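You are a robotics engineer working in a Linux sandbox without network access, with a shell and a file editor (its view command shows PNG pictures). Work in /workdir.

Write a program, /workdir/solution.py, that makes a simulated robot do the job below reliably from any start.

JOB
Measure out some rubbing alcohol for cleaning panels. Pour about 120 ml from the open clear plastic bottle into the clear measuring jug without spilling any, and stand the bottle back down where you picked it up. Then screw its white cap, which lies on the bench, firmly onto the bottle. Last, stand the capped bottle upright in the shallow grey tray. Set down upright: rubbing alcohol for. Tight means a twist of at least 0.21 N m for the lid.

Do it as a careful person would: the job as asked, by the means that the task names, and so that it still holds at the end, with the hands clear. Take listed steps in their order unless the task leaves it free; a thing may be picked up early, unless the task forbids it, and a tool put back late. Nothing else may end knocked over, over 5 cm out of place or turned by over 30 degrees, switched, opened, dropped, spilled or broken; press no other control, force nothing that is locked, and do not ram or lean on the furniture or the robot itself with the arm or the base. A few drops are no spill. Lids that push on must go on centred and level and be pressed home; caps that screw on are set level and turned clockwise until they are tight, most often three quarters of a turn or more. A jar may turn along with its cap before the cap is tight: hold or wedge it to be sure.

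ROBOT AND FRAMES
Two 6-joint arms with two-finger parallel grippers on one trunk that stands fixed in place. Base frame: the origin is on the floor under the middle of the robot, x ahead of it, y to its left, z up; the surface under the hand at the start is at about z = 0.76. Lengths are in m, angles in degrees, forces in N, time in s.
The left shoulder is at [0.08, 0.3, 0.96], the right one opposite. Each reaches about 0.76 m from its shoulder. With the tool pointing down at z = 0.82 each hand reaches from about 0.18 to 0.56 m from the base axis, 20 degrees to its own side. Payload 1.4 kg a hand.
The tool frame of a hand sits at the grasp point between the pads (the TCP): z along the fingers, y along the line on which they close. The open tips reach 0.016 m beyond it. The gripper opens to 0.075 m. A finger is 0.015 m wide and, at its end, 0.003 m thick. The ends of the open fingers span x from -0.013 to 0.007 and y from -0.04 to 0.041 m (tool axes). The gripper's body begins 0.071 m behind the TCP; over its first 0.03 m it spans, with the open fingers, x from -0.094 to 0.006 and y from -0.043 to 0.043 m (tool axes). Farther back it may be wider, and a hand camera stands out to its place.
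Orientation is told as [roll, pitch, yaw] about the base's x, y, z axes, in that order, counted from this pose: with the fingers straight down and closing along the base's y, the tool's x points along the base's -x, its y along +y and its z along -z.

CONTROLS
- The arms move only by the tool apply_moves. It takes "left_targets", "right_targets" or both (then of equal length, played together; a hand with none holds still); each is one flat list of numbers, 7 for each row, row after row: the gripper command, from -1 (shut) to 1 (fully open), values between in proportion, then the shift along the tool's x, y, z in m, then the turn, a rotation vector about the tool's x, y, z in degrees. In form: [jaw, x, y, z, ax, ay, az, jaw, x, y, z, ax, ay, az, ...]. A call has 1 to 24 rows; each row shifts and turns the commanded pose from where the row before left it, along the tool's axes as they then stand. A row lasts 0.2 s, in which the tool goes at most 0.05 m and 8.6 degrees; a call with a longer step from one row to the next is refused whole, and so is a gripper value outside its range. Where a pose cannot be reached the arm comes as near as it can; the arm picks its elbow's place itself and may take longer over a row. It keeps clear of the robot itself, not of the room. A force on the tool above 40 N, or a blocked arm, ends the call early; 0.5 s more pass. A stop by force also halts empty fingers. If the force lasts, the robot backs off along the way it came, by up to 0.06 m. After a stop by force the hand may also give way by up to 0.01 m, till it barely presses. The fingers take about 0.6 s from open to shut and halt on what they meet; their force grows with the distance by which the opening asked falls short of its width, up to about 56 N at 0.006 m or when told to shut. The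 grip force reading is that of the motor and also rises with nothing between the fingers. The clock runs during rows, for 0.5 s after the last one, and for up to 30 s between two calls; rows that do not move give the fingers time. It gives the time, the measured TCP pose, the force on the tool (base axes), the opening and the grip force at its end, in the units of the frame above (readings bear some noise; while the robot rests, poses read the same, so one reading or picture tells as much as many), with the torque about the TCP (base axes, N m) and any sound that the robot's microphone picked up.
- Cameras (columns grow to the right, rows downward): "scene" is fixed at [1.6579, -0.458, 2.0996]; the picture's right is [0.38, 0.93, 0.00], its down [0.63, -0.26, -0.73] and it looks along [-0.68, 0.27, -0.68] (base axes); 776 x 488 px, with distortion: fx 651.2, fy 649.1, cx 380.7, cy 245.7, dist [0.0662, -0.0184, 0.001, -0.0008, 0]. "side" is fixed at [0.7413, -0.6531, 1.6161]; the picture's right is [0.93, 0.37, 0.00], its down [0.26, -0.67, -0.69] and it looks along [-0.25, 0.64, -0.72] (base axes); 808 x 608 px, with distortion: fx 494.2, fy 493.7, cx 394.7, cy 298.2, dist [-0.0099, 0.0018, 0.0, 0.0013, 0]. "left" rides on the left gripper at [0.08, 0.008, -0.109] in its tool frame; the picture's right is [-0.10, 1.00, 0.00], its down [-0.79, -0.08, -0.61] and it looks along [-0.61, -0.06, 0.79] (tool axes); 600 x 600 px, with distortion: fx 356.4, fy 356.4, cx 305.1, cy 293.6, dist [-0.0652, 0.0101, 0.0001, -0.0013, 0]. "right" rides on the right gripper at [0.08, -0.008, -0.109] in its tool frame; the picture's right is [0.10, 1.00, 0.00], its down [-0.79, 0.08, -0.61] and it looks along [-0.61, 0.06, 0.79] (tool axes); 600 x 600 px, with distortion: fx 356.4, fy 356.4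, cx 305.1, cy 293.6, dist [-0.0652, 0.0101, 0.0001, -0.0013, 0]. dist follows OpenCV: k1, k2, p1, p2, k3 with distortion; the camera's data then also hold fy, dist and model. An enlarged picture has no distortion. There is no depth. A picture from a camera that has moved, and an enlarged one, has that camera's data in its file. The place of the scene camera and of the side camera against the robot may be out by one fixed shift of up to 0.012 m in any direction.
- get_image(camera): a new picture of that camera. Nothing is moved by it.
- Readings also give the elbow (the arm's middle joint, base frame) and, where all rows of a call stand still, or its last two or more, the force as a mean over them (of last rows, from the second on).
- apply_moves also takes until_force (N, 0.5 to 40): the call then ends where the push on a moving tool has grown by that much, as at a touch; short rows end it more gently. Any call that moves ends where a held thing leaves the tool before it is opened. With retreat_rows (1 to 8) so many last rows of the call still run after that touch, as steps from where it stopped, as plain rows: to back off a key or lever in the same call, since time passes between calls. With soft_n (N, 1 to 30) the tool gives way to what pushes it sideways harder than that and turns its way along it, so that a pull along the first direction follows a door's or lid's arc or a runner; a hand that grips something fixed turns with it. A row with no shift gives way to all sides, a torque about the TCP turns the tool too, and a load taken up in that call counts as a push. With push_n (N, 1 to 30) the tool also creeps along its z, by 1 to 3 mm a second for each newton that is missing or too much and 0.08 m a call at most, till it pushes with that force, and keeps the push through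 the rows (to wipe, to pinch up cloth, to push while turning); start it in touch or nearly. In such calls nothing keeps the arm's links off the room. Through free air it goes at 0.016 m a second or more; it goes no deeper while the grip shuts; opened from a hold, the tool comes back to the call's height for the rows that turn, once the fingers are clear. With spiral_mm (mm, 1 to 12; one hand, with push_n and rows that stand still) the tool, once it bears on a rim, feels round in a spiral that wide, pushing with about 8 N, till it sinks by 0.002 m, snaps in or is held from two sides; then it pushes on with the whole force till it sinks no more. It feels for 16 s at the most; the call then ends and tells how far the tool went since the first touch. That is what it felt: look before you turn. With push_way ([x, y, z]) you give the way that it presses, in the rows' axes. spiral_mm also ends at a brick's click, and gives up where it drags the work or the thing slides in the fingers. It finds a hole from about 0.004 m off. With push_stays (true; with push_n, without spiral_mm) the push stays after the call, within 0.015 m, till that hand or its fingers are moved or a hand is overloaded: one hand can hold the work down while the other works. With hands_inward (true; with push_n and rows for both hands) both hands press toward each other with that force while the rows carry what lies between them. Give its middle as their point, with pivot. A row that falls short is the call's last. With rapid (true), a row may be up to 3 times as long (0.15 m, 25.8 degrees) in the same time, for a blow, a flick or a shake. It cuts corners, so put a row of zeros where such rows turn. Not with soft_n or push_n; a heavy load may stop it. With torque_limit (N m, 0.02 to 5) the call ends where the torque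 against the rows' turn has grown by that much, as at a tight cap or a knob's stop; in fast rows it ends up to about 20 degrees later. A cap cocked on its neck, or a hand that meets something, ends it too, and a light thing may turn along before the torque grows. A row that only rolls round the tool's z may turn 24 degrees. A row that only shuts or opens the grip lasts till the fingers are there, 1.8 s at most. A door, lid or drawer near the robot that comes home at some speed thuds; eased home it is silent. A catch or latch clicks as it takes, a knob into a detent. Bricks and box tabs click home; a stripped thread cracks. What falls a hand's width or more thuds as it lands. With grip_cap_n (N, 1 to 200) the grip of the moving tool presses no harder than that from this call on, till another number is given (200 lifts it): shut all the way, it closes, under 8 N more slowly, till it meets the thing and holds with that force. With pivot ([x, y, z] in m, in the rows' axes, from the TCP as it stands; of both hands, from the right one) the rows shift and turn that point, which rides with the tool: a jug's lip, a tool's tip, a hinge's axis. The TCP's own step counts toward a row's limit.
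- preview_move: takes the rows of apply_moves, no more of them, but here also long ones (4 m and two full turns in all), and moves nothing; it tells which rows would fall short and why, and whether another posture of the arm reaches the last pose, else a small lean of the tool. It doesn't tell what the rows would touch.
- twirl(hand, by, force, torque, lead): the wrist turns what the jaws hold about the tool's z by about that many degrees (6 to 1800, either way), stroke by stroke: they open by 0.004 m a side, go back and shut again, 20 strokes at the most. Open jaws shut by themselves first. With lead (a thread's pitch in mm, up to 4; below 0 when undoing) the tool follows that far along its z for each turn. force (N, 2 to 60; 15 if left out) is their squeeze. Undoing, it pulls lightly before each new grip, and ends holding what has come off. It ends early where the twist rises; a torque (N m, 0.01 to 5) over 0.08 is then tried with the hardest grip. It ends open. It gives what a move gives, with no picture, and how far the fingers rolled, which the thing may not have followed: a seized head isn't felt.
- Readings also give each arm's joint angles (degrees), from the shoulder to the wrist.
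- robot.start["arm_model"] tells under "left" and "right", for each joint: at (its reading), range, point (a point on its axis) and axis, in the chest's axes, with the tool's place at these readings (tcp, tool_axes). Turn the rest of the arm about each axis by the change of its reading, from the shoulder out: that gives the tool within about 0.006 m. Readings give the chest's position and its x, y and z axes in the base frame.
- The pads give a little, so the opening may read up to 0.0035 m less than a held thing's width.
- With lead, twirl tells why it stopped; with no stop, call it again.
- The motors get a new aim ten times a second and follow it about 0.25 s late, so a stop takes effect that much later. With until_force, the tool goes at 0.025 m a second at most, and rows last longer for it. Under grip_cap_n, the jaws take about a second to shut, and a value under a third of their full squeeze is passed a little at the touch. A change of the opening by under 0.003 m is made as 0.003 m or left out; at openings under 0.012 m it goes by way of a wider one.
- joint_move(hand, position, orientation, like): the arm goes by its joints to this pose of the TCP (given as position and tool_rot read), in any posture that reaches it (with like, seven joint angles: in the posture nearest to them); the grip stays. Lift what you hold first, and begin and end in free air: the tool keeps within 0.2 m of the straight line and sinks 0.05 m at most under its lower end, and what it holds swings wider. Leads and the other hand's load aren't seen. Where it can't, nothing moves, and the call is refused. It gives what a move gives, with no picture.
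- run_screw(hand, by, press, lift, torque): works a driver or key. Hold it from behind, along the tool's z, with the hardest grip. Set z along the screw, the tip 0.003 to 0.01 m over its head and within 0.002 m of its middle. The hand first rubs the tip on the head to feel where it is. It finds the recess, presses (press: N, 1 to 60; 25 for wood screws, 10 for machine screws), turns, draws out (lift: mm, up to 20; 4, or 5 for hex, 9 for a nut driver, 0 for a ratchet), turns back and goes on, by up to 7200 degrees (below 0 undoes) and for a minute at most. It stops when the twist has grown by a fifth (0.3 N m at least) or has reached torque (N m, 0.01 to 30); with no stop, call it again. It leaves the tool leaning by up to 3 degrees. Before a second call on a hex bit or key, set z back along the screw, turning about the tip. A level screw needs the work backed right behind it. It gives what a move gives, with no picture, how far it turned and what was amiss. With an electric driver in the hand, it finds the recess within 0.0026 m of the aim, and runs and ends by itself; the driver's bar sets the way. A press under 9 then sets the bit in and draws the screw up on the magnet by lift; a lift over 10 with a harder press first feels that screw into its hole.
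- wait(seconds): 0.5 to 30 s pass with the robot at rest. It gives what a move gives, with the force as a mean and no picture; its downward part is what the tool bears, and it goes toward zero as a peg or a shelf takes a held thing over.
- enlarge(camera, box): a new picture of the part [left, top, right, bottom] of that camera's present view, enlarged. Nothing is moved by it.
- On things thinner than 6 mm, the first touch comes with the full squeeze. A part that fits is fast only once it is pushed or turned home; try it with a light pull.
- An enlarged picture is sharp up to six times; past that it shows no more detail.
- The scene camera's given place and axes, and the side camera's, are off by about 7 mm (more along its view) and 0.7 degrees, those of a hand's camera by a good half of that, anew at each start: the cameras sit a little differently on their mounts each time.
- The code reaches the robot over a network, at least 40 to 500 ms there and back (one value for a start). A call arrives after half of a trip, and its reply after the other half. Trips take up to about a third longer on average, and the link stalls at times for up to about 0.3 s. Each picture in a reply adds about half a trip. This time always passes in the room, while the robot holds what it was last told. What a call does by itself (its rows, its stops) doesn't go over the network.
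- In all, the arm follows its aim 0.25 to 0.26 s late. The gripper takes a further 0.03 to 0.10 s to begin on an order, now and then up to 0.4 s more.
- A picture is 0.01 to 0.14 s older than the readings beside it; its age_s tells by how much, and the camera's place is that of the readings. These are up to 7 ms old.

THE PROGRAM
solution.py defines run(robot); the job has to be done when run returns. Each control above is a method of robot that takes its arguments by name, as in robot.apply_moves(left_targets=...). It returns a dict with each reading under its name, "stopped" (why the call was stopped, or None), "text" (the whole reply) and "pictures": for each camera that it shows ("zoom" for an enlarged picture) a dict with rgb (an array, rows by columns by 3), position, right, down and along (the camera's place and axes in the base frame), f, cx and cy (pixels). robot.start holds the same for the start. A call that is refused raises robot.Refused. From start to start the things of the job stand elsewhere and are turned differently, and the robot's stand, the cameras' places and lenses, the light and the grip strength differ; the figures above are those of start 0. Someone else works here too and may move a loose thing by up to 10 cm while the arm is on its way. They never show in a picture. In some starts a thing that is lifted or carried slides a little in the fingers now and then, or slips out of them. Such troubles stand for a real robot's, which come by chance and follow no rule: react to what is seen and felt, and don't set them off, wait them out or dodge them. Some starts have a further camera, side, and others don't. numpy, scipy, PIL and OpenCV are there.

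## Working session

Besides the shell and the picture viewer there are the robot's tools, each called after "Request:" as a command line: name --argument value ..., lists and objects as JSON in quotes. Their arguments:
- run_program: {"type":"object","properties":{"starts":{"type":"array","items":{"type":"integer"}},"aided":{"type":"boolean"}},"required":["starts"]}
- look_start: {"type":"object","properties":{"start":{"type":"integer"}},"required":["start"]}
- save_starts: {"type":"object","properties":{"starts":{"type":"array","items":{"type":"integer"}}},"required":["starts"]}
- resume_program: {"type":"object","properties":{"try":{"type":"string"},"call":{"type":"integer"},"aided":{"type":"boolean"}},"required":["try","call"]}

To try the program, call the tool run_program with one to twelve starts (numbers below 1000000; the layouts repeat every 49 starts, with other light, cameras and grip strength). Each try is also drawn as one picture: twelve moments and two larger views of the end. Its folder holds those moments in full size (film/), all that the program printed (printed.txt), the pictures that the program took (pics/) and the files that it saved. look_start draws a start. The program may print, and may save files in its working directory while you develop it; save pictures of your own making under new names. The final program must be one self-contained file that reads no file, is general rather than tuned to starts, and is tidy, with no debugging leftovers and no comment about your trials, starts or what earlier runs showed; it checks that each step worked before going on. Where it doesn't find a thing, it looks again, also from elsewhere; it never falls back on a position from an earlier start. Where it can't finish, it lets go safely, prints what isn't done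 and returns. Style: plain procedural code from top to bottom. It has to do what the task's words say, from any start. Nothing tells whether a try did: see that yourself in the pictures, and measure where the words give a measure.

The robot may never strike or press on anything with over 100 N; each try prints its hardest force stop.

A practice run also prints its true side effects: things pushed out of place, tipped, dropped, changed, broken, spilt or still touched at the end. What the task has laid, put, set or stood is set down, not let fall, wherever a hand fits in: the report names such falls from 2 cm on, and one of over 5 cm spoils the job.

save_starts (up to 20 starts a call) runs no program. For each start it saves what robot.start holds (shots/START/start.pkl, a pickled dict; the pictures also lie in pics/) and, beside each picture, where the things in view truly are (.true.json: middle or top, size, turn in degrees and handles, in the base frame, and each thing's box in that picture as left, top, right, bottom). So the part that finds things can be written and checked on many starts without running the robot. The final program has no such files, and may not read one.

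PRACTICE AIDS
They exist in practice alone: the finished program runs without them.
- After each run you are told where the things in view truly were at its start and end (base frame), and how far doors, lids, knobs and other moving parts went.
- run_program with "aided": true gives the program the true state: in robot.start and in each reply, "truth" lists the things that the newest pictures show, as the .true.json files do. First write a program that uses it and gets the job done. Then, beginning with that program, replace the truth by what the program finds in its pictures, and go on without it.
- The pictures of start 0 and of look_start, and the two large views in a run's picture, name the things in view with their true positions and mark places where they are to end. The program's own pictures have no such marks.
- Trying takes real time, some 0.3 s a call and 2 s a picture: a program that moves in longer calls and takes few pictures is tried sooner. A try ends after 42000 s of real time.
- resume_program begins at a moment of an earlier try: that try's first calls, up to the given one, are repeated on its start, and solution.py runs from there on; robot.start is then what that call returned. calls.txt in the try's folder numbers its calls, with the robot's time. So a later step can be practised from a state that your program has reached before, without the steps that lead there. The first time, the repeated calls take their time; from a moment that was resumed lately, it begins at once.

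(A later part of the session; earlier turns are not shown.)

```bash
cd /workdir && cat parts/e_find.py parts/f_survey.py
```

```text
# ---------------------------------------------------------------- finding things
# A round thing is known by its outline, a table of probes. Each probe compares the picture just
# inside and just outside of an edge. Its columns: height, radius, angle from the side that faces the
# camera (nan on a silhouette), side of the silhouette, slope of the wall, kind of edge, weight.

# The inside is brighter, is darker, is seen through plastic, is the mat seen through plastic, is a light
# grey against the dark mat or the yellow floor, or just differs.
BRIGHT, DARK, VEIL, HAZE, GREY, ANY = range(6)


def arc(z, radius, first, last, n, kind, weight=1.0):
    return [(z, radius, np.radians(a), 0, 0, kind, weight) for a in np.linspace(first, last, n)]


def flanks(z0, r0, z1, r1, n, kind, weight=1.0):
    return [(z, r, np.nan, side, (r1 - r0) / (z1 - z0), kind, weight)
            for side in (-1, 1) for z, r in np.linspace((z0, r0), (z1, r1), n)]


OUTLINES = {name: np.array(probes) for name, probes in {
    "cap": arc(0.0005, 0.016, -75, 75, 9, BRIGHT) + arc(0.0155, 0.0156, 105, 255, 9, BRIGHT)
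    + flanks(0.003, 0.016, 0.013, 0.016, 3, BRIGHT),
    "bottle": flanks(0.038, 0.031, 0.092, 0.031, 8, BRIGHT) + arc(0.034, 0.031, -70, 70, 10, BRIGHT)
    + arc(0.096, 0.031, 110, 250, 10, BRIGHT, 0.7) + arc(0.142, 0.0162, 0, 340, 18, BRIGHT, 0.5)
    + arc(0.142, 0.0128, 0, 340, 18, DARK, 0.3) + flanks(0.006, 0.031, 0.028, 0.031, 3, VEIL, 0.5),
    "jug": flanks(0.006, 0.0502, 0.12, 0.0585, 14, VEIL, 0.7) + arc(0.145, 0.06, 100, 260, 16, VEIL, 0.7)
    + arc(0.0, 0.0495, -75, 75, 14, HAZE) + arc(0.004, 0.048, 80, 280, 18, HAZE),
    "near bottle": flanks(0.007, 0.0302, 0.03, 0.0302, 5, ANY) + flanks(0.037, 0.031, 0.093, 0.031, 11, ANY)
    + flanks(0.112, 0.0302, 0.122, 0.0231, 3, ANY, 0.7) + arc(0.0022, 0.028, -60, 60, 10, ANY, 0.7)
    + arc(0.0332, 0.031, -65, 65, 14, ANY) + arc(0.0967, 0.031, -65, 65, 14, ANY),
    "near cap": arc(0.0, 0.0161, -80, 80, 24, BRIGHT) + arc(0.0162, 0.015, 110, 250, 16, BRIGHT)
    + flanks(0.002, 0.01635, 0.008, 0.01635, 6, BRIGHT),
    "neck": arc(0.1401, 0.0158, -70, 70, 20, ANY) + arc(0.141, 0.016, 75, 105, 7, ANY) + arc(0.141, 0.016, 255, 285, 7, ANY)
    + arc(0.1416, 0.0158, 110, 250, 18, ANY, 0.7) + arc(0.1417, 0.0126, -60, 60, 12, ANY, 0.5)
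    + flanks(0.147, 0.013, 0.156, 0.013, 5, ANY, 0.7),
    "near jug": arc(0.0, 0.0497, -70, 70, 24, BRIGHT) + arc(JUG_FLOOR, 0.0483, -70, 70, 24, BRIGHT),
}.items()}
SURE = {"bottle": 0.18, "cap": 0.34, "jug": 0.18, "tray": 0.28,     # the least scores that count as seen
        "near bottle": 0.25, "near cap": 0.36, "neck": 0.25, "near jug": 0.12}
RANDOM = np.random.default_rng(0)


def shade_at(view, pixels, blur):
    """Log colours at these pixels, blurred by so many pixels."""
    level = max(0, int(round(2 * np.log2(blur / 0.6))))
    shades = view.setdefault("shades", {})
    if level not in shades:
        shades[level] = cv2.GaussianBlur(np.log(view["rgb"].astype(np.float32) + 12), (0, 0), 0.6 * 2 ** (level / 2))
    return cv2.remap(shades[level], pixels.astype(np.float32), None, cv2.INTER_LINEAR, borderMode=cv2.BORDER_REPLICATE)


def seen_at(view, pixels):
    return cv2.remap(view["free"], pixels.astype(np.float32), None, cv2.INTER_NEAREST) > 0


def edge_votes(view, points, tangents, kinds, reach):
    """How well each edge shows (-1 to 1), and whether it is in sight. The inside lies left of the tangent."""
    inward = reach * unit(np.cross(view["C"] - points, tangents))
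    inner, outer = project(view, points + inward), project(view, points - inward)
    seen = seen_at(view, inner) & seen_at(view, outer)
    if not seen.any():
        return np.zeros(seen.shape), seen
    blur = 0.22 * np.median(np.linalg.norm(inner[seen] - outer[seen], axis=1))
    inside, outside = shade_at(view, inner, blur), shade_at(view, outer, blur)
    step = (inside - outside).mean(-1)
    dim = np.tanh((4.95 - outside.mean(-1)) / 0.15)
    bluer = np.tanh((inside - outside) @ [-20, 0, 20]) * np.exp(-step * step * 2)
    veil, haze, grey = step * dim / 0.2, step / 0.3, (inside - outside) @ [-1.5, 0, 2.5]
    middle, beside = (inner + outer) / 2, (inner - outer)[..., ::-1] * [0.5, -0.5]
    across = np.linalg.norm(inside - outside, axis=-1)
    along = 1.5 * np.linalg.norm(shade_at(view, middle + beside, blur) - shade_at(view, middle - beside, blur), axis=-1)
    votes = np.choose(kinds, [step / (np.abs(step) + 0.35), -step / (np.abs(step) + 0.35),
                              1.2 * veil / (1 + veil * veil) + 0.3 * bluer,
                              (1.2 * haze / (1 + haze * haze) + 0.3 * bluer) * (dim + 1) / 2,
                              grey / (np.abs(grey) + 0.35), (across - along) / (across + along + 0.05)])
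    return votes * seen, seen


def outline_edges(view, outline, bases, axes):
    """For each base point and axis, the points and tangents of an outline's probes."""
    z, r, angle, side, slope = outline.T[:5]
    to_camera = view["C"] - bases
    height = (to_camera * axes).sum(1, keepdims=True)
    away = np.linalg.norm(to_camera - height * axes, axis=1, keepdims=True)
    u = ((to_camera - height * axes) / away)[:, None]
    w = np.cross(axes[:, None], u)
    angle = np.where(side == 0, angle, side * np.arccos(np.clip((r + slope * (height - z)) / away, -1, 1)))[..., None]
    out = np.cos(angle) * u + np.sin(angle) * w
    points = bases[:, None] + z[:, None] * axes[:, None] + r[:, None] * out
    tangents = np.where(side[:, None] == 0, np.cos(angle) * w - np.sin(angle) * u,
                        side[:, None] * (axes[:, None] + slope[:, None] * out))
    return points, tangents


def outline_score(views, outline, bases, axes, reach):
    """For each base point and axis, how well the outline shows in the views; and in how many views' worth."""
    axes, weights = np.broadcast_to(axes, bases.shape), outline[:, 6] / outline[:, 6].sum()
    votes, seen = np.sum([np.array(edge_votes(view, *outline_edges(view, outline, bases, axes), outline[:, 5].astype(int), reach))
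                          @ weights for view in views], 0)
    return votes / (seen + 0.15 * len(views)), seen


def close_in(score, spans, reaches, samples=300):
    """The numbers, each within about its span of zero, that score best as the probes' reach narrows."""
    tried = RANDOM.normal(size=(3 * samples, len(spans))) * spans * 0.6
    for reach in reaches:
        scores = score(tried, reach)
        top = tried[np.argsort(-scores)[:samples // 8]]
        a, b, c = top[RANDOM.integers(len(top), size=(3, samples))]
        tried = np.vstack([top, a + RANDOM.uniform(0.1, 0.8, (samples, 1)) * (b - c)])
    return top[0], scores.max()


def find_standing(views, name, near=None, within=0.0):
    """The foot of a round thing that stands on the bench, anywhere or near a place, and how well it shows."""
    outline = OUTLINES[name]
    if near is None:
        spots = np.mgrid[0.26:0.80:0.009, -0.66:0.62:0.009].reshape(2, -1).T
    else:
        spots = np.mgrid[-within:within + 0.001:0.006, -within:within + 0.001:0.006].reshape(2, -1).T + near[:2]
    spots = np.c_[spots, np.full(len(spots), BENCH)]
    scores = outline_score(views, outline[::2] if near is None else outline, spots, UP, 0.007)[0]
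    found = []
    while len(found) < 3 and scores.max() > -1:
        spot = spots[scores.argmax()]
        scores[np.linalg.norm(spots - spot, axis=1) < 0.025] = -1
        shift, score = close_in(lambda x, reach: outline_score(views, outline, spot + x @ np.eye(2, 3), UP, reach)[0],
                                [0.009, 0.009], [0.004, 0.003, 0.002, 0.002], 100)
        found.append((spot + shift @ np.eye(2, 3), score))
    return max(found, key=lambda each: each[1])


def find_handle(views, jug):
    """The azimuth of the jug's handle, told by the red numbers of the scale, which lie 84 degrees before it."""
    azimuths = np.arange(0, 360, 3)
    heights = np.array([0.0345, 0.05, 0.065, 0.079, 0.0935, 0.1065, 0.1195])
    outward = np.array([heading(azimuth - 84) for azimuth in azimuths])
    points = jug + outward[:, None] * (0.0495 + 0.0735 * heights)[:, None] + heights[:, None] * UP
    scores = np.zeros(len(azimuths))
    for view in views:
        pixels = project(view, points)
        redness, seen = shade_at(view, pixels, 0.9) @ [1, -1, 0], seen_at(view, pixels)
        ripple = np.tanh(np.diff(redness) * [-1, 1, -1, 1, -1, 1] / 0.05)
        scores += (ripple * seen[:, 1:] * seen[:, :-1]).sum(1)
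    return azimuths[sum(np.roll(scores, k) for k in (-2, -1, 0, 1, 2)).argmax()]


def tray_score(views, places, reach):
    """For each place (x, y, azimuth), how well the tray's outline shows in the views."""
    steps = np.linspace(-0.75, 0.75, 6)
    spots = np.array([(k, step) for k in (1, -1) for step in steps] + [(step, k) for k in (1, -1) for step in steps])
    turns = np.exp(1j * np.radians(places[:, 2:]))
    rim, out = places[:, :2] @ [[1], [1j]] + turns * (spots * TRAY[:2] @ [1, 1j]), turns * (np.fix(spots) @ [1, 1j])
    rim, out = (np.stack([z.real, z.imag, 0 * z.real], -1) for z in (rim, out))
    votes, seen = 0, 0
    for view in views:
        facing = ((view["C"] - rim) * out).sum(-1, keepdims=True) > 0
        points = rim + BENCH * UP + np.where(facing, -0.005 * out, TRAY[2] * UP)
        view_votes, view_seen = edge_votes(view, points, np.cross(UP, out), GREY, reach)
        votes, seen = votes + view_votes.mean(1), seen + view_seen.mean(1)
    return votes / (seen + 0.15 * len(views))


def find_tray(views, near=None, within=0.0):
    """The tray's place (x, y, azimuth), anywhere or near a place, and how well it shows."""
    if near is None:
        places = np.mgrid[0.3:0.74:0.025, -0.66:0.62:0.025, 0:180:10].reshape(3, -1).T
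    else:
        places = np.mgrid[-within:within + 0.001:0.015, -within:within + 0.001:0.015, -30:31:6].reshape(3, -1).T + near
    place = places[tray_score(views, places, 0.02).argmax()]
    found = []
    for first, span in ((place, 1), (place + [0, 0, 90], 1)) if near is None else ((place, 1), (near, 1), (near, 0.2)):
        shift, score = close_in(lambda x, reach: tray_score(views, first + x, reach), span * np.array([0.04, 0.04, 8]),
                                [0.02, 0.012, 0.008, 0.005, 0.004])
        found.append((first + shift, score))
    return max(found, key=lambda each: each[1])


def find(views, name, near=None):
    """Where a thing stands, anywhere or as far from a place as it may have been moved; None if it isn't seen."""
    if name == "tray":
        place, score = find_tray(views, near and np.r_[near["foot"][:2], near["azimuth"]], 0.12)
        foot, azimuth = np.r_[place[:2], BENCH], place[2]
    else:
        foot, score = find_standing(views, name, near and near["foot"], 0.12)
        azimuth = find_handle(views, foot) if name == "jug" else 0.0
    return {"foot": foot, "azimuth": azimuth} if score > SURE[name] else None


def nearest_edges(view, points, tangents, reach):
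    """The picture's strongest edges within reach of these probes: their places, normals and weights."""
    normals, steps = unit(np.cross(view["C"] - points, tangents)), np.linspace(-reach, reach, 41)
    pixels = project(view, points + steps[:, None, None] * normals)
    slopes = np.linalg.norm(np.gradient(np.exp(shade_at(view, pixels, 0.85)), axis=0), axis=-1)
    slopes /= np.linalg.norm(pixels[1] - pixels[0], axis=-1) + 1e-9
    best = (slopes * np.exp(-0.5 * (steps / reach) ** 2)[:, None]).argmax(0)
    weights = slopes.max(0) / (slopes.max(0) + 10) * (best % 40 > 0) * seen_at(view, pixels).all(0)
    return points + steps[best, None] * normals, normals, weights


def fit_outline(view, name, foot, axis, spans, reaches):
    """The foot and axis of a round thing that is seen from near by, and how well it shows.

    The spans tell how far the guess may be out: sideways, in depth, along the axis, and in the lean of the axis
    (radians) sideways and in depth. Each rough fit is drawn onto the nearest edges, and the best one is kept.
    """
    outline, spans = OUTLINES[name], np.array(spans) + 1e-9
    sideways = unit(np.cross(axis, view["C"] - foot))
    frame = np.array([sideways, np.cross(axis, sideways), axis])

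    def moved(x):
        shifts = np.atleast_2d(x) * spans
        axes = unit(axis + shifts[:, 3:] @ frame[:2])
        return foot + shifts[:, :3] @ frame - outline[:, 0].mean() * (axes - axis), axes

    def score(x, reach):
        return outline_score([view], outline, *moved(x), reach)[0] - 0.01 * np.square(x).sum(-1)

    def probes(x):
        return [each[0] for each in outline_edges(view, outline, *moved(x))]

    def snapped(x):
        for reach in reaches[-1] * np.array([3, 2, 1.2, 0.8]):
            edges, normals, weights = nearest_edges(view, *probes(x), reach)
            weights *= 4 * outline[:, 6] / reach
            x = least_squares(lambda x: np.r_[((probes(x)[0] - edges) * normals).sum(1) * weights, 0.5 * x],
                              x, loss="cauchy", max_nfev=6).x
        return x

    fits = [snapped(x) for x in [np.zeros(5), *(close_in(score, np.ones(5), reaches[skip:], 400)[0] for skip in range(3))]]
    feet, axes = moved(fits[score(np.array(fits), 0.6 * reaches[-1]).argmax()])
    any_edges = np.where(np.arange(7) == 5, ANY, outline)
    return feet[0], axes[0], outline_score([view], any_edges, feet, axes, 0.6 * reaches[-1])[0][0]


def fit_mount(arm, views):
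    """Find where the camera sits on the hand from the outline of the open fingers in its views."""
    corners = np.array([(-0.0493, 0.0405, -0.0285), (-0.0086, 0.0381, 0.0155), (0.005, 0.0381, 0.0155),
                        (0.005, 0.0404, 0.0155), (0.0067, 0.0467, -0.0195), (0.0067, 0.0616, -0.0535)])
    probes = np.array([(a + (b - a) * (k + 0.5) / n, b - a)
                       for a, b, n in zip(corners, corners[1:], (8, 2, 2, 6, 6)) for k in range(n)])
    points, tangents = np.vstack([probes, probes * [1, -1, 1]]).transpose(1, 0, 2)
    on_hand = [{**view, "C": arm["mount_read"][0], "A": arm["mount_read"][1], "free": np.ones_like(view["free"])}
               for view in views]

    def score(shifts, reach):
        return np.mean([edge_votes(view, points - shifts[:, None], tangents, ANY, reach)[0] for view in on_hand], (0, 2))

    arm["mount_shift"] = close_in(score, [0.008] * 3, [0.004, 0.003, 0.002, 0.0012, 0.0008, 0.0006, 0.0006])[0]
    calibrate(arm)


# ---------------------------------------------------------------- looking round

# Poses of the left hand (TCP, azimuth, pitch, roll) from which the bench is surveyed; the right hand mirrors them.
SURVEYS = [[((0.36, 0.30, 1.05), 0, 70, 0), ((0.42, 0.42, 1.04), 15, 65, 60),
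            ((0.46, 0.10, 1.04), -30, 55, -60), ((0.38, 0.14, 1.04), -35, 62, 0)],
           [((0.50, 0.36, 1.02), 5, 55, 0), ((0.50, 0.20, 1.02), -25, 58, 0),
            ((0.40, 0.02, 1.04), -55, 52, 0), ((0.27, 0.26, 1.06), -55, 66, 0)]]
# How each thing is looked at: height of the point aimed at, elevations, least distance, angle off the camera's axis.
SIGHTS = {"bottle": (0.08, (40, 30, 50, 22), 0.30, 20), "cap": (0.008, (48, 38, 30), 0.24, 20),
          "jug": (0.02, (22, 26), 0.42, 27), "tray": (0.0, (42, 32, 25), 0.46, 18)}


def holder_of(arms, name):
    return next((arm for arm in arms if arm["held"] and arm["held"]["name"] == name), None)


def survey_views(arms, room, poses):
    """Views from these poses with the cameras of the empty hands."""
    views = []
    for arm in (arm for arm in arms if arm["held"] is None):
        side, first = arm["side"], not arm["levelled"]
        own = []
        for p, azimuth, pitch, roll in poses:
            goal = joints_for(arm, (np.array(p) * [1, side, 1], aim(azimuth * side, pitch, roll * side)))
            if goal is not None and clearance(arm, room, [goal]) > 0.03:
                go(arm, room, goal)
                own.append(look_at_bench(arm))
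        if first:
            fit_mount(arm, own)
        views += [place_view(arm, view) for view in own]
        rest(arm, room)
    return views


def survey(arms, room, names):
    """Look for those of these things whose places aren't known; if need be, from further poses."""
    views = []
    for poses in SURVEYS:
        missing = [name for name in names if name not in room and not holder_of(arms, name)]
        if missing:
            views += survey_views(arms, room, poses)
        for name in missing:
            place = find(views, name) if views else None
            if place:
                room[name] = place


def look_round(arms, room):
    """See whether anything has been moved in the meantime."""
    views = survey_views(arms, room, SURVEYS[0])
    for name, before in room.items():
        place = find(views, name) if views else None
        if place and np.linalg.norm(place["foot"] - before["foot"]) > 0.02:
            room[name] = place


def sight(arm, room, q, name, point):
    """By how much the line from the hand's camera to a point of a thing passes all else."""
    line = balls_between(camera_at(arm, true_pose(arm, q))[0], point, 0.0, 0.008)
    return room_round(line, room, robot_balls(arm["other"]), name)


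def off_shoulder(arm, q):
    """The distance of the hand from its own shoulder and upper arm."""
    p, R, points, _ = chain(arm, q)
    own = np.vstack([balls_between(points[1] - 0.11 * UP, points[1], 0.05), balls_between(points[1], points[2], 0.042)])
    return room_round(placed(hand_balls(JAW), (p, R)), {}, own)


def viewing_posture(arm, room, name):
    """A posture from which the hand's camera has a free sight of a thing."""
    height, elevations, least, off_axis = SIGHTS[name]
    target = room[name]["foot"] + height * UP
    radial = bearing(target - arm["points"][0])

    def options():
        for distance in least + np.arange(0, 0.25, 0.04):
            for elevation in elevations:
                for azimuth in radial + arm["side"] * np.array([0, -12, 12, -25, 25, -40, 40]):
                    R = aim(azimuth, elevation + 37.7 - off_axis)
                    C = target - distance * aim(azimuth, elevation)[:, 2]
                    q = joints_for(arm, (C - R @ arm["mount"][0], R), spare=5)
                    if q is not None and off_shoulder(arm, q) > 0.03:
                        yield min(clearance(arm, room, [q]) - 0.02, sight(arm, room, q, name, target + 0.015 * UP)), q

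    posture = first_good(options(), 0.03, 0.0)
    if posture is None:
        raise Setback(f"the {arm['hand']} hand finds no place from which to see the {name}")
    return posture


def still_there(arm, room, name):
    """Whether a thing in sight stands where it stood. Its place is brought up to date."""
    before = room.pop(name)
    place = find([look_at_bench(arm)], name, before)
    if place is None:
        raise Setback(f"the {name} is not where it was")
    stayed = np.linalg.norm(place["foot"] - before["foot"]) < 0.02
    room[name] = {**place, "azimuth": before["azimuth"]} if stayed and name == "jug" else place
    return stayed


def look_up(arm, room, name):
    """Go and look at a thing, and follow it if it has been moved."""
    for _ in range(3):
        go(arm, room, viewing_posture(arm, room, name))
        if still_there(arm, room, name):
            return
    del room[name]
    raise Setback(f"the {name} is not where it was")
```

```bash
cd /workdir && cat parts/g_grasp.py parts/h_pour.py
```

```text
# ---------------------------------------------------------------- picking up and setting down
# A grip, and likewise arm["held"], is the foot and the axis of a round thing in the tool's axes.

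def grip_of(pitch, height, depth):
    """The grip with the TCP so high over a thing's foot and so far beyond its axis."""
    R = aim(0, pitch)
    return {"foot": R.T @ [-depth, 0, -height], "axis": R.T @ UP}


GRIPS = {"bottle": [grip_of(22, 0.072, 0.006), grip_of(17, 0.08, 0.006), grip_of(27, 0.076, 0.002)],
         "cap": [grip_of(50, 0.0215, -0.005), grip_of(44, 0.022, -0.005)]}
# How each thing is picked up: its width, the jaws' opening, and where the hand halts to look, behind
# and above the grasp.
PICKS = {"bottle": (0.062, JAW, 0.075, 0.015), "cap": (0.032, 0.055, 0.02, 0.035)}
SQUEEZE = 25                        # N
CARRY = 0.04                        # how far a thing is lifted off the bench
FAN = np.array([0, 10, -10, 20, -20, 30, -30, 40, -40, 50, -50, 60, -60, 75, -75])  # azimuths off the radial one
FINE = [0.004, 0.002, 0.0012, 0.001, 0.0008, 0.0006, 0.0005]    # reaches for enlarged views


def holding_pose(grip, azimuth, foot, axis=UP):
    """The pose of a hand that points to an azimuth and has a thing in this grip, at this foot and along this axis."""
    R = aim(azimuth, 0)
    R = swing(UP, axis) @ swing(R @ grip["axis"], UP) @ R
    return foot - R @ grip["foot"], R


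def held_place(arm):
    p, R = pose_now(arm)
    return p + R @ arm["held"]["foot"], R @ arm["held"]["axis"]


def note_held(arm, foot, axis):
    p, R = pose_now(arm)
    arm["held"].update(foot=R.T @ (foot - p), axis=R.T @ axis)


def see_near(arm, name, foot, axis, spans):
    """The foot and axis of the bottle or the cap right before the hand's camera, or None."""
    for widen in (1.0, 1.5):
        if name == "cap":
            view, reaches = look_closely(arm, foot + 0.008 * axis, 0.04), FINE
        else:
            view, reaches = look(arm), [0.006, 0.004, 0.003, 0.002, 0.0015, 0.001, 0.001]
        *seen, score = fit_outline(view, "near " + name, foot, axis, widen * np.array(spans), reaches)
        if score > SURE["near " + name]:
            return seen
    return None


def see_standing(arm, name, foot, span):
    """The exact foot of a thing that should stand before the hand's camera."""
    seen = see_near(arm, name, foot, UP, [span, span, 0.003, 0, 0])
    if seen is None or np.linalg.norm(seen[0] - foot) > 0.02:
        raise Setback(f"the {name} does not stand where the hand expects it")
    return seen[0]


def check_held(arm):
    """See how the thing now lies in the fingers."""
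    seen = see_near(arm, arm["held"]["name"], *held_place(arm), [0.002, 0.008, 0.016, 0.02, 0.16])
    if seen:
        note_held(arm, *seen)


def front_pose(name, grip, azimuth, foot):
    behind, above = PICKS[name][2:]
    return holding_pose(grip, azimuth, foot - behind * heading(azimuth) + above * UP)


def grasp_postures(arm, name, grip, azimuth, foot):
    front, grasp = front_pose(name, grip, azimuth, foot), holding_pose(grip, azimuth, foot)
    return postures_along(arm, [front, *blend(front, grasp, 0.03), holding_pose(grip, azimuth, foot + CARRY * UP)], spare=4)


def grasps(arm, room, name):
    """The grips and azimuths with which the hand can reach a thing, each with its clearance."""
    foot = room[name]["foot"]
    for grip in GRIPS[name]:
        for azimuth in bearing(foot - arm["points"][0]) + FAN:
            way = grasp_postures(arm, name, grip, azimuth, foot)
            if way and all(sight(arm, room, q, name, foot + SIGHTS[name][0] / 2 * UP) > 0 for q in way[:-1]):
                yield clearance(arm, room, way, name), (grip, azimuth)


def plan_grasp(arm, room, name):
    return first_good(grasps(arm, room, name), 0.016, 0.003)


def take_hold(arm, room, name, grip, azimuth):
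    """Close the hand on a thing where it stands."""
    (width, opening), foot = PICKS[name][:2], room[name]["foot"]
    set_jaw(arm, opening)
    go_to(arm, room, front_pose(name, grip, azimuth, foot))
    foot = see_standing(arm, name, foot, 0.7 * width)
    settle(arm, front_pose(name, grip, azimuth, foot), 0.002)
    move(arm, holding_pose(grip, azimuth, foot), 0.01)
    settle(arm, holding_pose(grip, azimuth, foot))
    foot = see_standing(arm, name, foot, 0.008)
    settle(arm, holding_pose(grip, azimuth, foot))
    if np.linalg.norm(pose_now(arm)[0] - holding_pose(grip, azimuth, foot)[0]) > 0.007:
        raise Setback(f"the {arm['hand']} hand does not get round the {name}")
    free_lead = lead_now(arm)
    set_jaw(arm, 0, grip_cap_n=SQUEEZE)
    if not width - 0.007 < gap(arm) < width + 0.003:
        raise Setback(f"the fingers did not close on the {name}")
    stood = np.r_[foot[:2], room.pop(name)["foot"][2]]
    arm["held"] = {"name": name, "width": width, "free_lead": free_lead, "stood": stood, "lifted": False}
    note_held(arm, foot, UP)


def pick_up(arm, room, name):
    """Take a thing off the bench."""
    look_up(arm, room, name)
    plan = plan_grasp(arm, room, name)
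    if plan is None:
        raise Setback(f"the {arm['hand']} hand cannot get at the {name}")
    take_hold(arm, room, name, *plan)
    held = arm["held"]
    held["lifted"] = True
    for height in (0.025, CARRY):
        move(arm, holding_pose(held, plan[1], held["stood"] + height * UP), 0.008)
    check_held(arm)


def spots_round(middle):
    return [middle] + [middle + r * heading(a) for r in (0.02, 0.04, 0.06) for a in range(0, 360, 30)]


def plan_put(arm, room, name, grip, spots):
    """One of these spots at which the hand can set a thing down and back out, and the azimuth for it; or None."""
    def options():
        for foot, off in sorted(product(spots, FAN), key=lambda pair: np.linalg.norm(pair[0] - spots[0]) + abs(pair[1]) / 1200):
            azimuth = bearing(foot - arm["points"][0]) + off
            shifts = (0.06 * (UP - heading(azimuth)), CARRY * UP, 0)
            way = postures_along(arm, [holding_pose(grip, azimuth, foot + shift) for shift in shifts], spare=4)
            if way:
                loaded = {**arm, "held": {**grip, "name": name}}
                yield min(clearance({**arm, "held": None}, room, way, name), clearance(loaded, room, way[1:2], name)), (foot, azimuth)

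    return first_good(options(), 0.018, 0.003)


def bring_over(arm, room, spots):
    """Take what the hand holds over one of these spots. Returns the spot and the hand's azimuth."""
    plan = plan_put(arm, room, arm["held"]["name"], arm["held"], spots)
    if plan is None:
        raise Setback(f"the {arm['hand']} hand has no room to set the {arm['held']['name']} down")
    go_to(arm, room, holding_pose(arm["held"], plan[1], plan[0] + CARRY * UP))
    return plan


def let_go(arm, room):
    """Open the hand round a thing that stands, back out, and see that it still stands."""
    name, foot = arm["held"]["name"], np.r_[held_place(arm)[0][:2], arm["held"]["stood"][2]]
    arm["held"], room[name] = None, {"foot": foot, "azimuth": 0.0}
    set_jaw(arm, PICKS[name][1])
    back_out(arm, room, name)
    room[name]["foot"][:2] = see_standing(arm, name, foot, 0.01)[:2]
    rest(arm, room)


def unload(arm, pose):
    """Command a pose with the lead of the empty hand, so that the hand will stay still when it opens."""
    q = joints_for(arm, pose, joints_now(arm), 0.5)
    if q is None:
        raise Setback(f"the {arm['hand']} hand cannot reach where it has to go")
    command(arm, joint_line(arm, arm["sent"], q + arm["held"]["free_lead"], 0.005, 1.0))


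def set_down(arm, room, foot, azimuth):
    """Lower what the hand holds onto the spot under it, until the hand stays behind its command, and let go."""
    held = arm["held"]
    check_held(arm)
    near = holding_pose(held, azimuth, foot + 0.008 * UP)
    move(arm, near, 0.008)
    settle(arm, near, 0.002)
    move(arm, holding_pose(held, azimuth, foot), 0.004)
    for depth in np.arange(0.002, 0.025, 0.004):
        unload(arm, holding_pose(held, azimuth, foot - depth * UP))
        stands, axis = held_place(arm)
        if stands[2] > foot[2] - depth + 0.003:
            break
    if stands[2] > foot[2] + 0.015 or angle_between(axis, UP) > 8:
        raise Setback(f"the {held['name']} does not stand yet")
    unload(arm, holding_pose(held, azimuth, stands - 0.002 * UP))
    held["stood"] = foot
    let_go(arm, room)


def pick_bottle_for(arms, room, spots):
    """Pick the bottle up with a hand that can also set it down at one of these spots. Returns that arm."""
    for arm in arms[::-1]:
        plan = arm["held"] is None and plan_grasp(arm, room, "bottle")
        if plan and plan_put(arm, room, "bottle", plan[0], spots):
            pick_up(arm, room, "bottle")
            return arm
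    raise Setback("neither hand can take the bottle to where it has to go")


def carry_bottle(arms, room, spot):
    arm = holder_of(arms, "bottle") or pick_bottle_for(arms, room, [spot])
    set_down(arm, room, *bring_over(arm, room, [spot]))


# ---------------------------------------------------------------- pouring

# For each tilt of the bottle: the height of its lip over the jug's rim, and how far the lip lies beyond the
# jug's middle. Whatever runs down the outside of the bottle drips into the jug.
TILTS = [0, 30, 45, 60, 70, 80, 90, 115]
LIP_HEIGHTS = [0.187, 0.177, 0.157, 0.127, 0.1, 0.074, 0.053, 0.048]
LIP_SHIFTS = [0.0, 0.025, 0.04, 0.025, 0.006, 0.0, -0.002, -0.004]
FIRST_TILT, MOST_TILT = 84, 110


def pouring_pose(grip, jug, way, tilt):
    """The hand's pose with the bottle tilted over the jug. A way is the azimuths of the tilt and of the hand."""
    toward = heading(way[0])
    lip = jug + (JUG_RIM + np.interp(tilt, TILTS, LIP_HEIGHTS)) * UP + np.interp(tilt, TILTS, LIP_SHIFTS) * toward
    axis = turn(np.cross(UP, toward), tilt) @ UP
    return holding_pose(grip, way[1], lip - LIP * axis, axis)


def plan_pour(arm, room, grip):
    """A way in which this hand can tilt the bottle over the jug, or None."""
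    jug = room["jug"]["foot"]
    radial = bearing(jug - arm["points"][0])

    def options():
        for across in (75, 60, 90, 105, 45):
            for sense in (-arm["side"], arm["side"]):
                way = (radial + sense * across, radial + sense * (across - 42))
                poses = [pouring_pose(grip, jug, way, tilt) for tilt in range(0, MOST_TILT + 1, 10)]
                postures = postures_along(arm, poses, spare=5)
                if postures:
                    yield clearance(arm, room, postures, "bottle"), way

    return first_good(options(), 0.008, 0.002)


def tilt_bottle(arm, jug, way, tilt, rate):
    """Tilt the bottle from where it is, at so many degrees a second."""
    now = angle_between(held_place(arm)[1], UP)
    tilts = np.linspace(now, tilt, int(abs(tilt - now) / (0.2 * rate)) + 2)[1:]
    follow(arm, [pouring_pose(arm["held"], jug, way, each) for each in tilts])


def jug_view(watcher, jug):
    return look_closely(watcher, jug + 0.025 * UP, 0.075)


def see_jug(watcher, jug):
    """The exact foot of the jug."""
    foot, _, score = fit_outline(jug_view(watcher, jug), "near jug", jug, UP, [0.006, 0.008, 0, 0, 0],
                                 [0.002, 0.002, 0.0015, 0.001, 0.001])
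    if score < SURE["near jug"] or np.linalg.norm(foot - jug) > 0.012:
        raise Setback("the jug does not stand under the bottle")
    return foot


def look_at_jug(watcher, jug):
    """How much is in the jug. Through its near wall the liquid shows as a band that is brighter and warmer in colour.

    The wall is unrolled and cut into upright strips, so that waves even out. A thin layer or splashes read as 0.
    """
    view, step = jug_view(watcher, jug), 0.00025
    depths, angles = np.mgrid[-0.0045:0.034:step, -50:50:108j]
    radii, angles = 0.048 + 0.0735 * depths, np.radians(angles + bearing(view["C"] - jug))
    wall = jug + np.stack([radii * np.cos(angles), radii * np.sin(angles), JUG_FLOOR + depths], -1)
    strips = np.median((shade_at(view, project(view, wall), 1.0) @ [1.4, 0.6, -1.3]).reshape(len(wall), 9, -1), axis=2)

    def fall(row, span):
        return strips[row - span:row].mean(0) - strips[row:row + span].mean(0)

    def band(row):
        return fall(row, 8) + np.minimum(fall(row, 8), np.median(strips[20:row], 0) - strips[row:row + 16].mean(0))

    floors = np.argmin([fall(row, 4) for row in range(4, 25)], 0) + 4
    bands = np.array([band(row) for row in range(26, len(strips) - 16)])
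    levels = (bands.argmax(0) + 26 - floors) * step
    depth = np.median(levels)
    shows = np.median(bands.max(0)) > 0.15 and np.median(np.abs(levels - depth)) < 0.004
    return 1e6 * np.pi * depth * (0.048 + 0.037 * depth) ** 2 if shows else 0.0


def let_flow(arm, jug, way, tilt, volume):
    """Tilt the bottle on, ever more slowly, until the dose is about to be in the jug. Returns the last tilt."""
    clock, rate = arm["reply"]["t"], 0.0
    tilt_bottle(arm, jug, way, tilt, 16)
    while tilt < MOST_TILT:
        passed, clock = min(arm["reply"]["t"] - clock, 2.5), arm["reply"]["t"]
        seen = look_at_jug(arm["other"], jug)
        gain = np.clip(seen - volume, 0, 30 * passed)
        volume, rate = volume + gain, (rate + gain / passed) / 2
        if max(seen, volume + 1.3 * rate * passed) > DOSE:
            break
        tilt = min(tilt + passed * (DOSE + 20 - volume) / 105, MOST_TILT)
        tilt_bottle(arm, jug, way, tilt, 13)
    return tilt


def bring_to_jug(arm, room):
    """Take the bottle over the jug, and the other hand to where it sees the jug's wall. Returns the way to tilt."""
    watcher = arm["other"]
    look_up(watcher, room, "jug")
    for _ in range(3):
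        rest(watcher, room)
        way = plan_pour(arm, room, arm["held"])
        if way is None:
            break
        go_to(arm, room, pouring_pose(arm["held"], room["jug"]["foot"], way, 0))
        go(watcher, room, viewing_posture(watcher, room, "jug"))
        if still_there(watcher, room, "jug"):
            return way
    raise Setback("the hand cannot tilt the bottle over the jug")


def pour(arms, room, job):
    """Pour the dose into the jug, while the other hand's camera watches the level."""
    able = (arm for arm in arms if plan_grasp(arm, room, "bottle") and plan_pour(arm, room, GRIPS["bottle"][0]))
    arm = next(able, None)
    if arm is None:
        raise Setback("neither hand can both take the bottle and tilt it over the jug")
    pick_up(arm, room, "bottle")
    job.setdefault("home", arm["held"]["stood"])
    way = bring_to_jug(arm, room)
    watcher, jug = arm["other"], room["jug"]["foot"]
    check_held(arm)
    try:
        tilt_bottle(arm, jug, way, 60, 20)
        check_held(arm)
        jug = see_jug(watcher, jug)
        settle(arm, pouring_pose(arm["held"], jug, way, 60), 0.003)
        tilt, volume = FIRST_TILT, look_at_jug(watcher, jug)
        for _ in range(6):
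            if volume < DOSE - 7:
                tilt = let_flow(arm, jug, way, tilt, volume) - 1
                tilt_bottle(arm, jug, way, 55, 35)
                wait(arm, 2.5)
                volume = look_at_jug(watcher, jug)
    finally:
        if arm["held"]:
            tilt_bottle(arm, jug, way, 0, 25)
            wait(arm, 1.5)
    if volume < DOSE - 12:
        raise Setback(f"only about {volume:.0f} ml have come out of the bottle")
    print(f"About {volume:.0f} ml are in the jug.")


def stand_back(arms, room, job):
    """Stand the bottle where it was picked up."""
    for arm in arms:
        if arm["held"] is None:
            rest(arm, room)
    carry_bottle(arms, room, job["home"])
```

```bash
cd /workdir && cat parts/i_cap.py parts/j_run.py; cat dev/x_log.py
```

```text
# ---------------------------------------------------------------- capping
# One hand holds the bottle where it stands between the arms; the other faces it and turns the cap in strokes.

STEADYING_GRIP = grip_of(15, 0.088, -0.003)     # keeps the holder's fingers out of the capper's way
STROKE = 45                                     # degrees
HOOK = 9                                        # degrees by which the cap leans as it is set on
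TWIST = 0.3                                     # N m


def stroke_start(capper, holder_azimuth):
    return holder_azimuth - 154 * capper["side"] + STROKE / 2


def plan_station(capper, room):
    """A spot for the bottle, and the holder's azimuth, at which both hands can do their parts; or None.

    Spot and holder keep to the strip of the bench in which the things stand, for that is known to be free.
    """
    holder, stands = capper["other"], room["bottle"]["foot"]
    near = sorted(place["foot"][0] for place in room.values())[1] - 0.05
    far = max(place["foot"][0] for name, place in room.items() if name != "tray")
    spots = [np.array([x, y, BENCH]) for x in np.arange(near, far, 0.02) for y in np.arange(-0.16, 0.17, 0.02)]
    fixed = {name: room[name] for name in ("jug", "tray")}

    def options():
        for spot in [stands, *sorted(spots, key=lambda spot: np.linalg.norm(spot - stands))]:
            body = balls_between(spot + 0.045 * UP, spot + 0.13 * UP, 0.031)
            if spot is not stands and room_round(body, room, robot_balls(holder), "bottle") < 0.025:
                continue
            there = {**room, "bottle": {"foot": spot, "azimuth": 0.0}}
            for azimuth in capper["side"] * np.array([90, 100, 80, 110, 70]):
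                if (spot - 0.2 * heading(azimuth))[0] > far + 0.01:
                    continue
                holding = grasp_postures(holder, "bottle", STEADYING_GRIP, azimuth, spot)
                start = stroke_start(capper, azimuth)
                turning = holding and postures_along(capper, [
                    holding_pose(GRIPS["cap"][0], start - turned, spot + height * UP, turn(heading(start - 90), lean) @ UP)
                    for turned, height, lean in ((0, LIP + 0.04, HOOK), (0, LIP, HOOK), (0, CAP_HOME, 0),
                                                 (STROKE + 3, CAP_HOME, 0))], spare=4)
                if turning and min(q[2] for q in turning[2:]) > 42:
                    clear = min(clearance(holder, fixed, holding), clearance(capper, fixed, turning))
                    if clear > 0.008 and "cap" in room:
                        clear = min(clear, max((each[0] for each in grasps(capper, there, "cap")), default=0))
                    yield clear, (spot, azimuth)

    return first_good(options(), 0.011, 0.008)


def see_cap(capper, foot, axis):
    """The cap's foot and axis as the capper's camera sees them, and the view with the cap masked out."""
    bottle, upright = held_place(capper["other"])
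    view = look_closely(capper, (foot + bottle + LIP * upright) / 2, 0.042)
    foot, axis, score = fit_outline(view, "near cap", foot, axis, [0.006, 0.006, 0.006, 0.04, 0.12], FINE)
    if score < SURE["near cap"]:
        raise Setback("the cap is not where the hand expects it")
    rims = np.array([0.017 * heading(a) + z * UP for a in range(0, 360, 15) for z in (-0.0003, 0.016)])
    cv2.fillConvexPoly(view["free"], cv2.convexHull(project(view, foot + rims @ swing(UP, axis).T).astype(np.int32)), 0)
    return foot, axis, view


def line_up(capper):
    """See, in one picture, how the cap lies in the fingers and where the neck is under it."""
    *cap, view = see_cap(capper, *held_place(capper))
    *bottle, score = fit_outline(view, "neck", *held_place(capper["other"]), [0.008, 0.008, 0.005, 0, 0], FINE)
    if score < SURE["neck"]:
        raise Setback("the bottle's neck is not where the hand expects it")
    note_held(capper, *cap)
    note_held(capper["other"], *bottle)


def is_seated(capper, foot, axis):
    """Whether the cap, looked for at this place, is level and has sunk close to the collar of the neck."""
    upright = held_place(capper["other"])[1]
    foot, axis, view = see_cap(capper, foot, axis)
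    bottle, _, score = fit_outline(view, "neck", foot - CAP_HOME * axis, axis, [0.001, 0.001, 0.008, 0, 0], FINE)
    seated = score > SURE["neck"] and (foot - bottle) @ axis < LIP - 0.005 and angle_between(axis, upright) < 8
    if seated:
        note_held(capper["other"], foot - CAP_HOME * upright, upright)
    return seated


def over_neck(capper, grip, azimuth, height):
    foot, axis = held_place(capper["other"])
    return holding_pose(grip, azimuth, foot + height * axis, axis)


def swivel(capper, degrees, step, sink=0.0, **options):
    """Turn the hand about the bottle's axis, counterclockwise from above. Returns whether it met a stop."""
    (p, R), (foot, axis) = pose_now(capper), held_place(capper["other"])
    parts = np.linspace(0, 1, int(np.ceil(abs(degrees) / step)) + 2)[1:]
    return follow(capper, [(foot + turn(axis, degrees * k) @ (p - foot) - sink * k * axis, turn(axis, degrees * k) @ R)
                           for k in parts], **options)


def hand_azimuth(arm):
    return bearing(np.cross(pose_now(arm)[1][:, 1], UP))


def dip(capper, azimuth, lead, stops):
    """Lower the cap in one go from well above the neck. Returns the lead that was missing at the end.

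    Each stop is a height over the bottle's foot, a shift ahead, and the angle by which the cap's near edge hangs
    down. Every joint comes from the same side each time, so its friction repeats itself.
    """
    foot, axis = held_place(capper["other"])
    poses = [holding_pose(capper["held"], azimuth, foot + height * axis + ahead * heading(azimuth),
                          turn(heading(azimuth - 90), tilt) @ axis)
             for height, ahead, tilt in [(LIP + 0.04, *stops[0][1:]), *stops]]
    way = postures_along(capper, [poses[0], *(pose for a, b in zip(poses, poses[1:]) for pose in blend(a, b, 0.004, 3))],
                         joints_now(capper))
    if way is None:
        raise Setback(f"the {capper['hand']} hand cannot reach the bottle's neck")
    above, slack = way[0] + lead, np.array([1.5, 0, 0, 0, 2.5, 2.5])
    command(capper, [*joint_line(capper, capper["sent"], above, 0.012), *(above - k * slack for k in (1, 1, 1, 0.5, 0))])
    command(capper, way + lead)
    return way[-1] - joints_now(capper)


def seat_cap(capper, azimuth):
    """Hook the cap's near edge behind the neck, push it on and level it. Two dips that halt over the lip find the lead."""
    lead = lead_now(capper)
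    try:
        for _ in range(5):
            for height, gain in ((0.016, 1.0), (0.011, 0.5)):
                lead = lead + gain * dip(capper, azimuth, lead, [(LIP + height, -0.005, HOOK)])
                line_up(capper)
            dip(capper, azimuth, lead, [(CAP_HOME + 0.003, -0.005, HOOK), (CAP_HOME, 0.003, HOOK), (CAP_HOME - 0.003, 0, 0)])
            if is_seated(capper, *held_place(capper)):
                return
        raise Setback("the cap does not go onto the neck")
    except Setback:
        if capper["held"]:
            dip(capper, azimuth, lead, [(LIP + 0.035, 0, 0)])
        raise


def tighten(capper, azimuth):
    """Turn the cap clockwise, stroke by stroke, until it has stopped the hand twice running."""
    stops = 0
    for _ in range(20):
        command(capper, joint_line(capper, capper["sent"], capper["sent"] - 0.6 * lead_now(capper), 0.004, 1.0))
        set_jaw(capper, 0.05)
        swivel(capper, azimuth - hand_azimuth(capper), 7)
        foot, upright = held_place(capper["other"])
        if not is_seated(capper, foot + CAP_HOME * upright, upright):
            raise Setback("the cap does not sit level on the neck")
        if stops == 2:
            return
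        settle(capper, over_neck(capper, GRIPS["cap"][0], azimuth, CAP_HOME), 0.0015)
        set_jaw(capper, 0, grip_cap_n=32)
        if abs(gap(capper) - 0.031) > 0.003:
            raise Setback("the fingers did not close on the cap")
        stops = stops + 1 if swivel(capper, -STROKE, 3, 0.001, torque_limit=TWIST) else 0
    raise Setback("the cap does not get tight")


def plan_capping(arms, room):
    """Which hand is to turn the cap, whether it has to pick it up before the bottle is moved, and the station."""
    for capper in arms:
        plan = plan_station(capper, room)
        if plan:
            return capper, False, *plan
        if "cap" in room and plan_grasp(capper, room, "cap"):
            plan = plan_station(capper, {name: place for name, place in room.items() if name != "cap"})
            if plan:
                return capper, True, *plan
    raise Setback("the hands have no room to screw the cap on")


def screw_cap(arms, room, job):
    """Screw the cap onto the bottle."""
    if "tight" in job:
        return
    look_round(arms, room)
    capper, cap_first, spot, holder_azimuth = plan_capping(arms, room)
    holder, azimuth = capper["other"], stroke_start(capper, holder_azimuth)
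    if cap_first:
        pick_up(capper, room, "cap")
        rest(capper, room)
    if np.linalg.norm(spot - room["bottle"]["foot"]) > 0.001:
        carry_bottle(arms, room, spot)
    if "cap" in room:
        pick_up(capper, room, "cap")
    grip = capper["held"] or GRIPS["cap"][0]
    go_to(capper, room, holding_pose(grip, azimuth, room["bottle"]["foot"] + (LIP + 0.035) * UP))
    take_hold(holder, room, "bottle", STEADYING_GRIP, holder_azimuth)
    if capper["held"] is None:
        move(capper, over_neck(capper, grip, azimuth, LIP))
    else:
        check_held(capper)
        seat_cap(capper, azimuth)
        capper["held"] = None
        job["loose"].remove("cap")
        swivel(capper, -STROKE, 3, 0.002, torque_limit=TWIST)
    tighten(capper, azimuth)
    job["tight"] = True
    back_out(capper, room, None)
    rest(capper, room)
    let_go(holder, room)


# ---------------------------------------------------------------- the tray, and the job as a whole

def tray_spots(room):
    return spots_round(room["tray"]["foot"] + TRAY_FLOOR * UP)


def stand_in_tray(arms, room, job):
    """Stand the capped bottle in the tray."""
    arm = pick_bottle_for(arms, room, tray_spots(room))
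    watcher = arm["other"]
    for _ in range(3):
        plan = bring_over(arm, room, tray_spots(room))
        go(watcher, room, viewing_posture(watcher, room, "tray"))
        stayed = still_there(watcher, room, "tray")
        rest(watcher, room)
        if stayed:
            return set_down(arm, room, *plan)
    raise Setback("the tray does not stay where it is")


def rise(arms):
    """Lift both hands clear of whatever stands on the bench."""
    for arm in arms:
        p = pose_now(arm)[0]
        above = (np.r_[p[:2], BENCH + 0.275], aim(bearing(p - arm["points"][0]), 62))
        play(arm, joint_line(arm, joints_now(arm), joints_for(arm, above)))


def regroup(arms, room, job):
    """Take the empty hands out of the way, and put down whatever is held where it stood."""
    for arm in sorted(arms, key=lambda arm: bool(arm["held"])):
        if arm["held"] is None:
            set_jaw(arm, JAW)
            if pose_now(arm)[0][2] < BENCH + 0.22:
                back_out(arm, room, None)
            rest(arm, room)
        elif not arm["held"]["lifted"]:
            let_go(arm, room)
    for arm in arms:
        if arm["held"]:
            survey(arms, room, job["loose"])
            set_down(arm, room, *bring_over(arm, room, spots_round(arm["held"]["stood"])))


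def carry_out(step, words, arms, room, job):
    """Do a step. After a setback, clear the hands, look round and begin it again. Returns whether it is done."""
    for attempt in range(8):
        try:
            if attempt:
                regroup(arms, room, job)
            if attempt > 1:
                look_round(arms, room)
            survey(arms, room, job["loose"])
            for name in job["loose"]:
                if name not in room and not holder_of(arms, name):
                    raise Setback(f"the {name} is nowhere to be seen")
            step(arms, room, job)
            return True
        except (Setback, arms[0]["robot"].Refused) as setback:
            print(f"While {words}: {setback}.")
    return False


def run(robot):
    arms = [make_arm(robot, "left"), make_arm(robot, "right")]
    arms[0]["other"], arms[1]["other"] = arms[1], arms[0]
    room, job = {}, {"loose": list(POSTS)}
    steps = [(pour, "pouring 120 ml into the jug"), (stand_back, "standing the bottle back"),
             (screw_cap, "screwing the cap on"), (stand_in_tray, "standing the bottle in the tray")]
    rise(arms)
    while steps and carry_out(*steps[0], arms, room, job):
        del steps[0]
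    if not steps:
        print("The job is done.")
        return
    try:
        regroup(arms, room, job)
    except (Setback, robot.Refused) as setback:
        print(f"While clearing the hands: {setback}.")
    print("Not done:", "; ".join(words for _, words in steps) + ".")


# ---- dev logging
import pickle, sys, time
cv2.setNumThreads(1)
np.set_printoptions(precision=4,suppress=True,linewidth=220)
_print=print; LOGF=open('log.txt','w')
def print(*a):
    _print(*a,file=LOGF,flush=True)
    if str(a[0]).startswith(('While','Not ','The ','About','  MOVED','  SHORT')): _print(*a)
VIEWS=[]; FITS=[]; ARMS={}; TRACE=[]; T0=time.time()
def tr(arm):
    return {t['name'][:3]:t for t in arm['reply'].get('truth',[]) if 'centre' in t and t['name'][:4] in ('rubb','lid','meas','tray')}
def brief(arm):
    T=tr(arm); return ' '.join('%s%s/%s/%d'%(k[0].upper(),np.array(T[k]['centre']),T[k]['tilt'],T[k]['yaw']) for k in ('rub','lid') if k in T)
def stack(n=5):
    f=sys._getframe(2); o=[]
    while f and len(o)<n:
        nm=f.f_code.co_name
        if nm in('run','_run','carry_out'): break
        if not nm.startswith('<') and nm not in('look_closely','wrapped','jug_view'): o.append(nm)
        f=f.f_back
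    return o
_look=look
def look(arm,box=None):
    v=_look(arm,box); ARMS[arm['hand']]=arm
    v['tag']='<'.join(stack(4)); v['truth']=tr(arm); v['pose']=pose_now(arm); v['i']=len(VIEWS); v['held']=arm['held'] and dict(arm['held']); VIEWS.append(v)
    for o in VIEWS[:-15]: o.pop('shades',0)
    return v
_fit=fit_outline
def fit_outline(view,name,foot,axis,spans,reaches):
    r=_fit(view,name,foot,axis,spans,reaches)
    FITS.append(dict(i=view['i'],name=name,foot=foot,axis=axis,spans=spans,reaches=reaches,out=r))
    print('  fit',view['i'],name,view['tag'],ARMS[view['hand']]['reply']['t'],'d',((r[0]-foot)*1000).round(1),'lean %.1f'%angle_between(r[1],axis),'sc %.2f'%r[2]); return r
_find=find
def find(views,name,near=None):
    r=_find(views,name,near); T=tr(ARMS[views[-1]['hand']]); k={'bottle':'rub','cap':'lid','jug':'mea','tray':'tra'}[name]
    e=''
    if r and k in T:
        c=np.array(T[k]['centre'])-(.014*heading(T[k]['yaw']) if k=='mea' else 0); e='err %s'%((r['foot']-c)[:2]*1000).round()
    print('  find',name,len(views),r and r['foot'],e,'moved %.0f'%(1000*np.linalg.norm(r['foot']-near['foot'])) if r and near else ''); return r
_take=take_reply; LAST={}
def take_reply(arm,reply):
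    arm['reply']=reply; T=tr(arm); ARMS[arm['hand']]=arm
    TRACE.append((reply['t'],arm['hand'],stack(4),{k:v for k,v in reply.items() if k not in('pictures','text')},arm['sent'].copy(),{a['hand']:(pose_now({**a,'reply':reply}),a['held'] and a['held']['name']) for a in (arm,arm['other'])}))
    if reply['stopped']: print('  STOP',reply['t'],stack(4),reply['stopped'])
    if 'short' in reply['text']: print('  SHORT',reply['t'],stack(4),[l for l in reply['text'].split(chr(10)) if 'short' in l][0][:200])
    for k in reply:
        if 'sound' in k or 'hear' in k: print('  SOUND',reply['t'],reply[k])
    holding={a['held']['name'][:3].replace('bot','rub').replace('cap','lid'):a for a in (arm,arm['other']) if a['held'] and 'foot' in a['held']}
    for k,t in T.items():
        c=np.array(t['centre'])
        if k in holding:
            p,R=pose_now({**holding[k],'reply':reply}); c=R.T@(c-p); key=k+holding[k]['hand']
            for o in [o for o in LAST if o.startswith(k) and o!=key]: del LAST[o]
            if key in LAST and np.linalg.norm(c-LAST[key])>.004: print('  SLID',reply['t'],k,((c-LAST[key])*1000).round(),stack(4))
            LAST[key]=c
        else:
            for o in [o for o in LAST if o.startswith(k) and o!=k]: del LAST[o]
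            if k in LAST and np.linalg.norm(c-LAST[k])>.004 and not (k=='lid' and c[2]>.85): print('  MOVED',reply['t'],k,((c-LAST[k])*1000).round(),t['tilt'],stack(5))
            LAST[k]=c
    return _take(arm,reply)
def logged(name,show=lambda a,r:''):
    f=globals()[name]
    def wrapped(*a,**k):
        r=f(*a,**k); arm=a[0] if isinstance(a[0],dict) else a[0][0]; h=arm['hand']; rp=arm['reply']
        print(name,h[0],'t',rp['t'],'(%d)'%(time.time()-T0),show(a,r),brief(arm),'gap',gap(arm),rp[h+'_finger_force']); return r
    globals()[name]=wrapped
for n in ('take_hold','pick_up','set_down','back_out','tighten','pour','regroup','stand_easy','stand_in_tray'): logged(n)
logged('seat_cap'); logged('look_round'); logged('is_seated',lambda a,r:str(r))
logged('unload',lambda a,r:'foot %s'%held_place(a[0])[0])
logged('plan_capping',lambda a,r:'%s first %s %s az %s'%(r[0]['hand'],*r[1:]))
logged('bring_over',lambda a,r:'%s az %.0f'%r)
logged('set_jaw',lambda a,r:'%.3f p %s'%(a[1],pose_now(a[0])[0]))
logged('swivel',lambda a,r:'%.0f az %.0f stop %s tq %s %s'%(a[1],hand_azimuth(a[0]),r,a[0]['reply'][a[0]['hand']+'_torque'][2],a[0]['reply'][a[0]['other']['hand']+'_torque'][2]))
logged('line_up',lambda a,r:'off %s'%((held_place(a[0])[0]-held_place(a[0]['other'])[0])*1000).round(1))
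logged('tilt_bottle',lambda a,r:'%.1f -> %.1f'%(a[3],angle_between(held_place(a[0])[1],UP)))
_laj=look_at_jug
def look_at_jug(w,g):
    r=_laj(w,g); print('  jug',VIEWS[-1]['i'],'%.0f'%r); VIEWS[-1]['gauge']=g; return r
_run=run
def run(robot):
    try: _run(robot)
    except Exception as e:
        import traceback; traceback.print_exc(file=LOGF); LOGF.flush(); _print('CRASH',repr(e),[f.name for f in traceback.extract_tb(e.__traceback__)])
    finally:
        for v in VIEWS:
            v.pop('shades',0); v['rgb']=cv2.imencode('.jpg',v['rgb'],[1,97])[1].tobytes(); v['free']=cv2.imencode('.png',v['free'])[1].tobytes()
        pickle.dump((VIEWS,FITS,TRACE,{h:{k:v for k,v in a.items() if k not in('robot','other','reply')} for h,a in ARMS.items()}),open('log.pkl','wb'))
```

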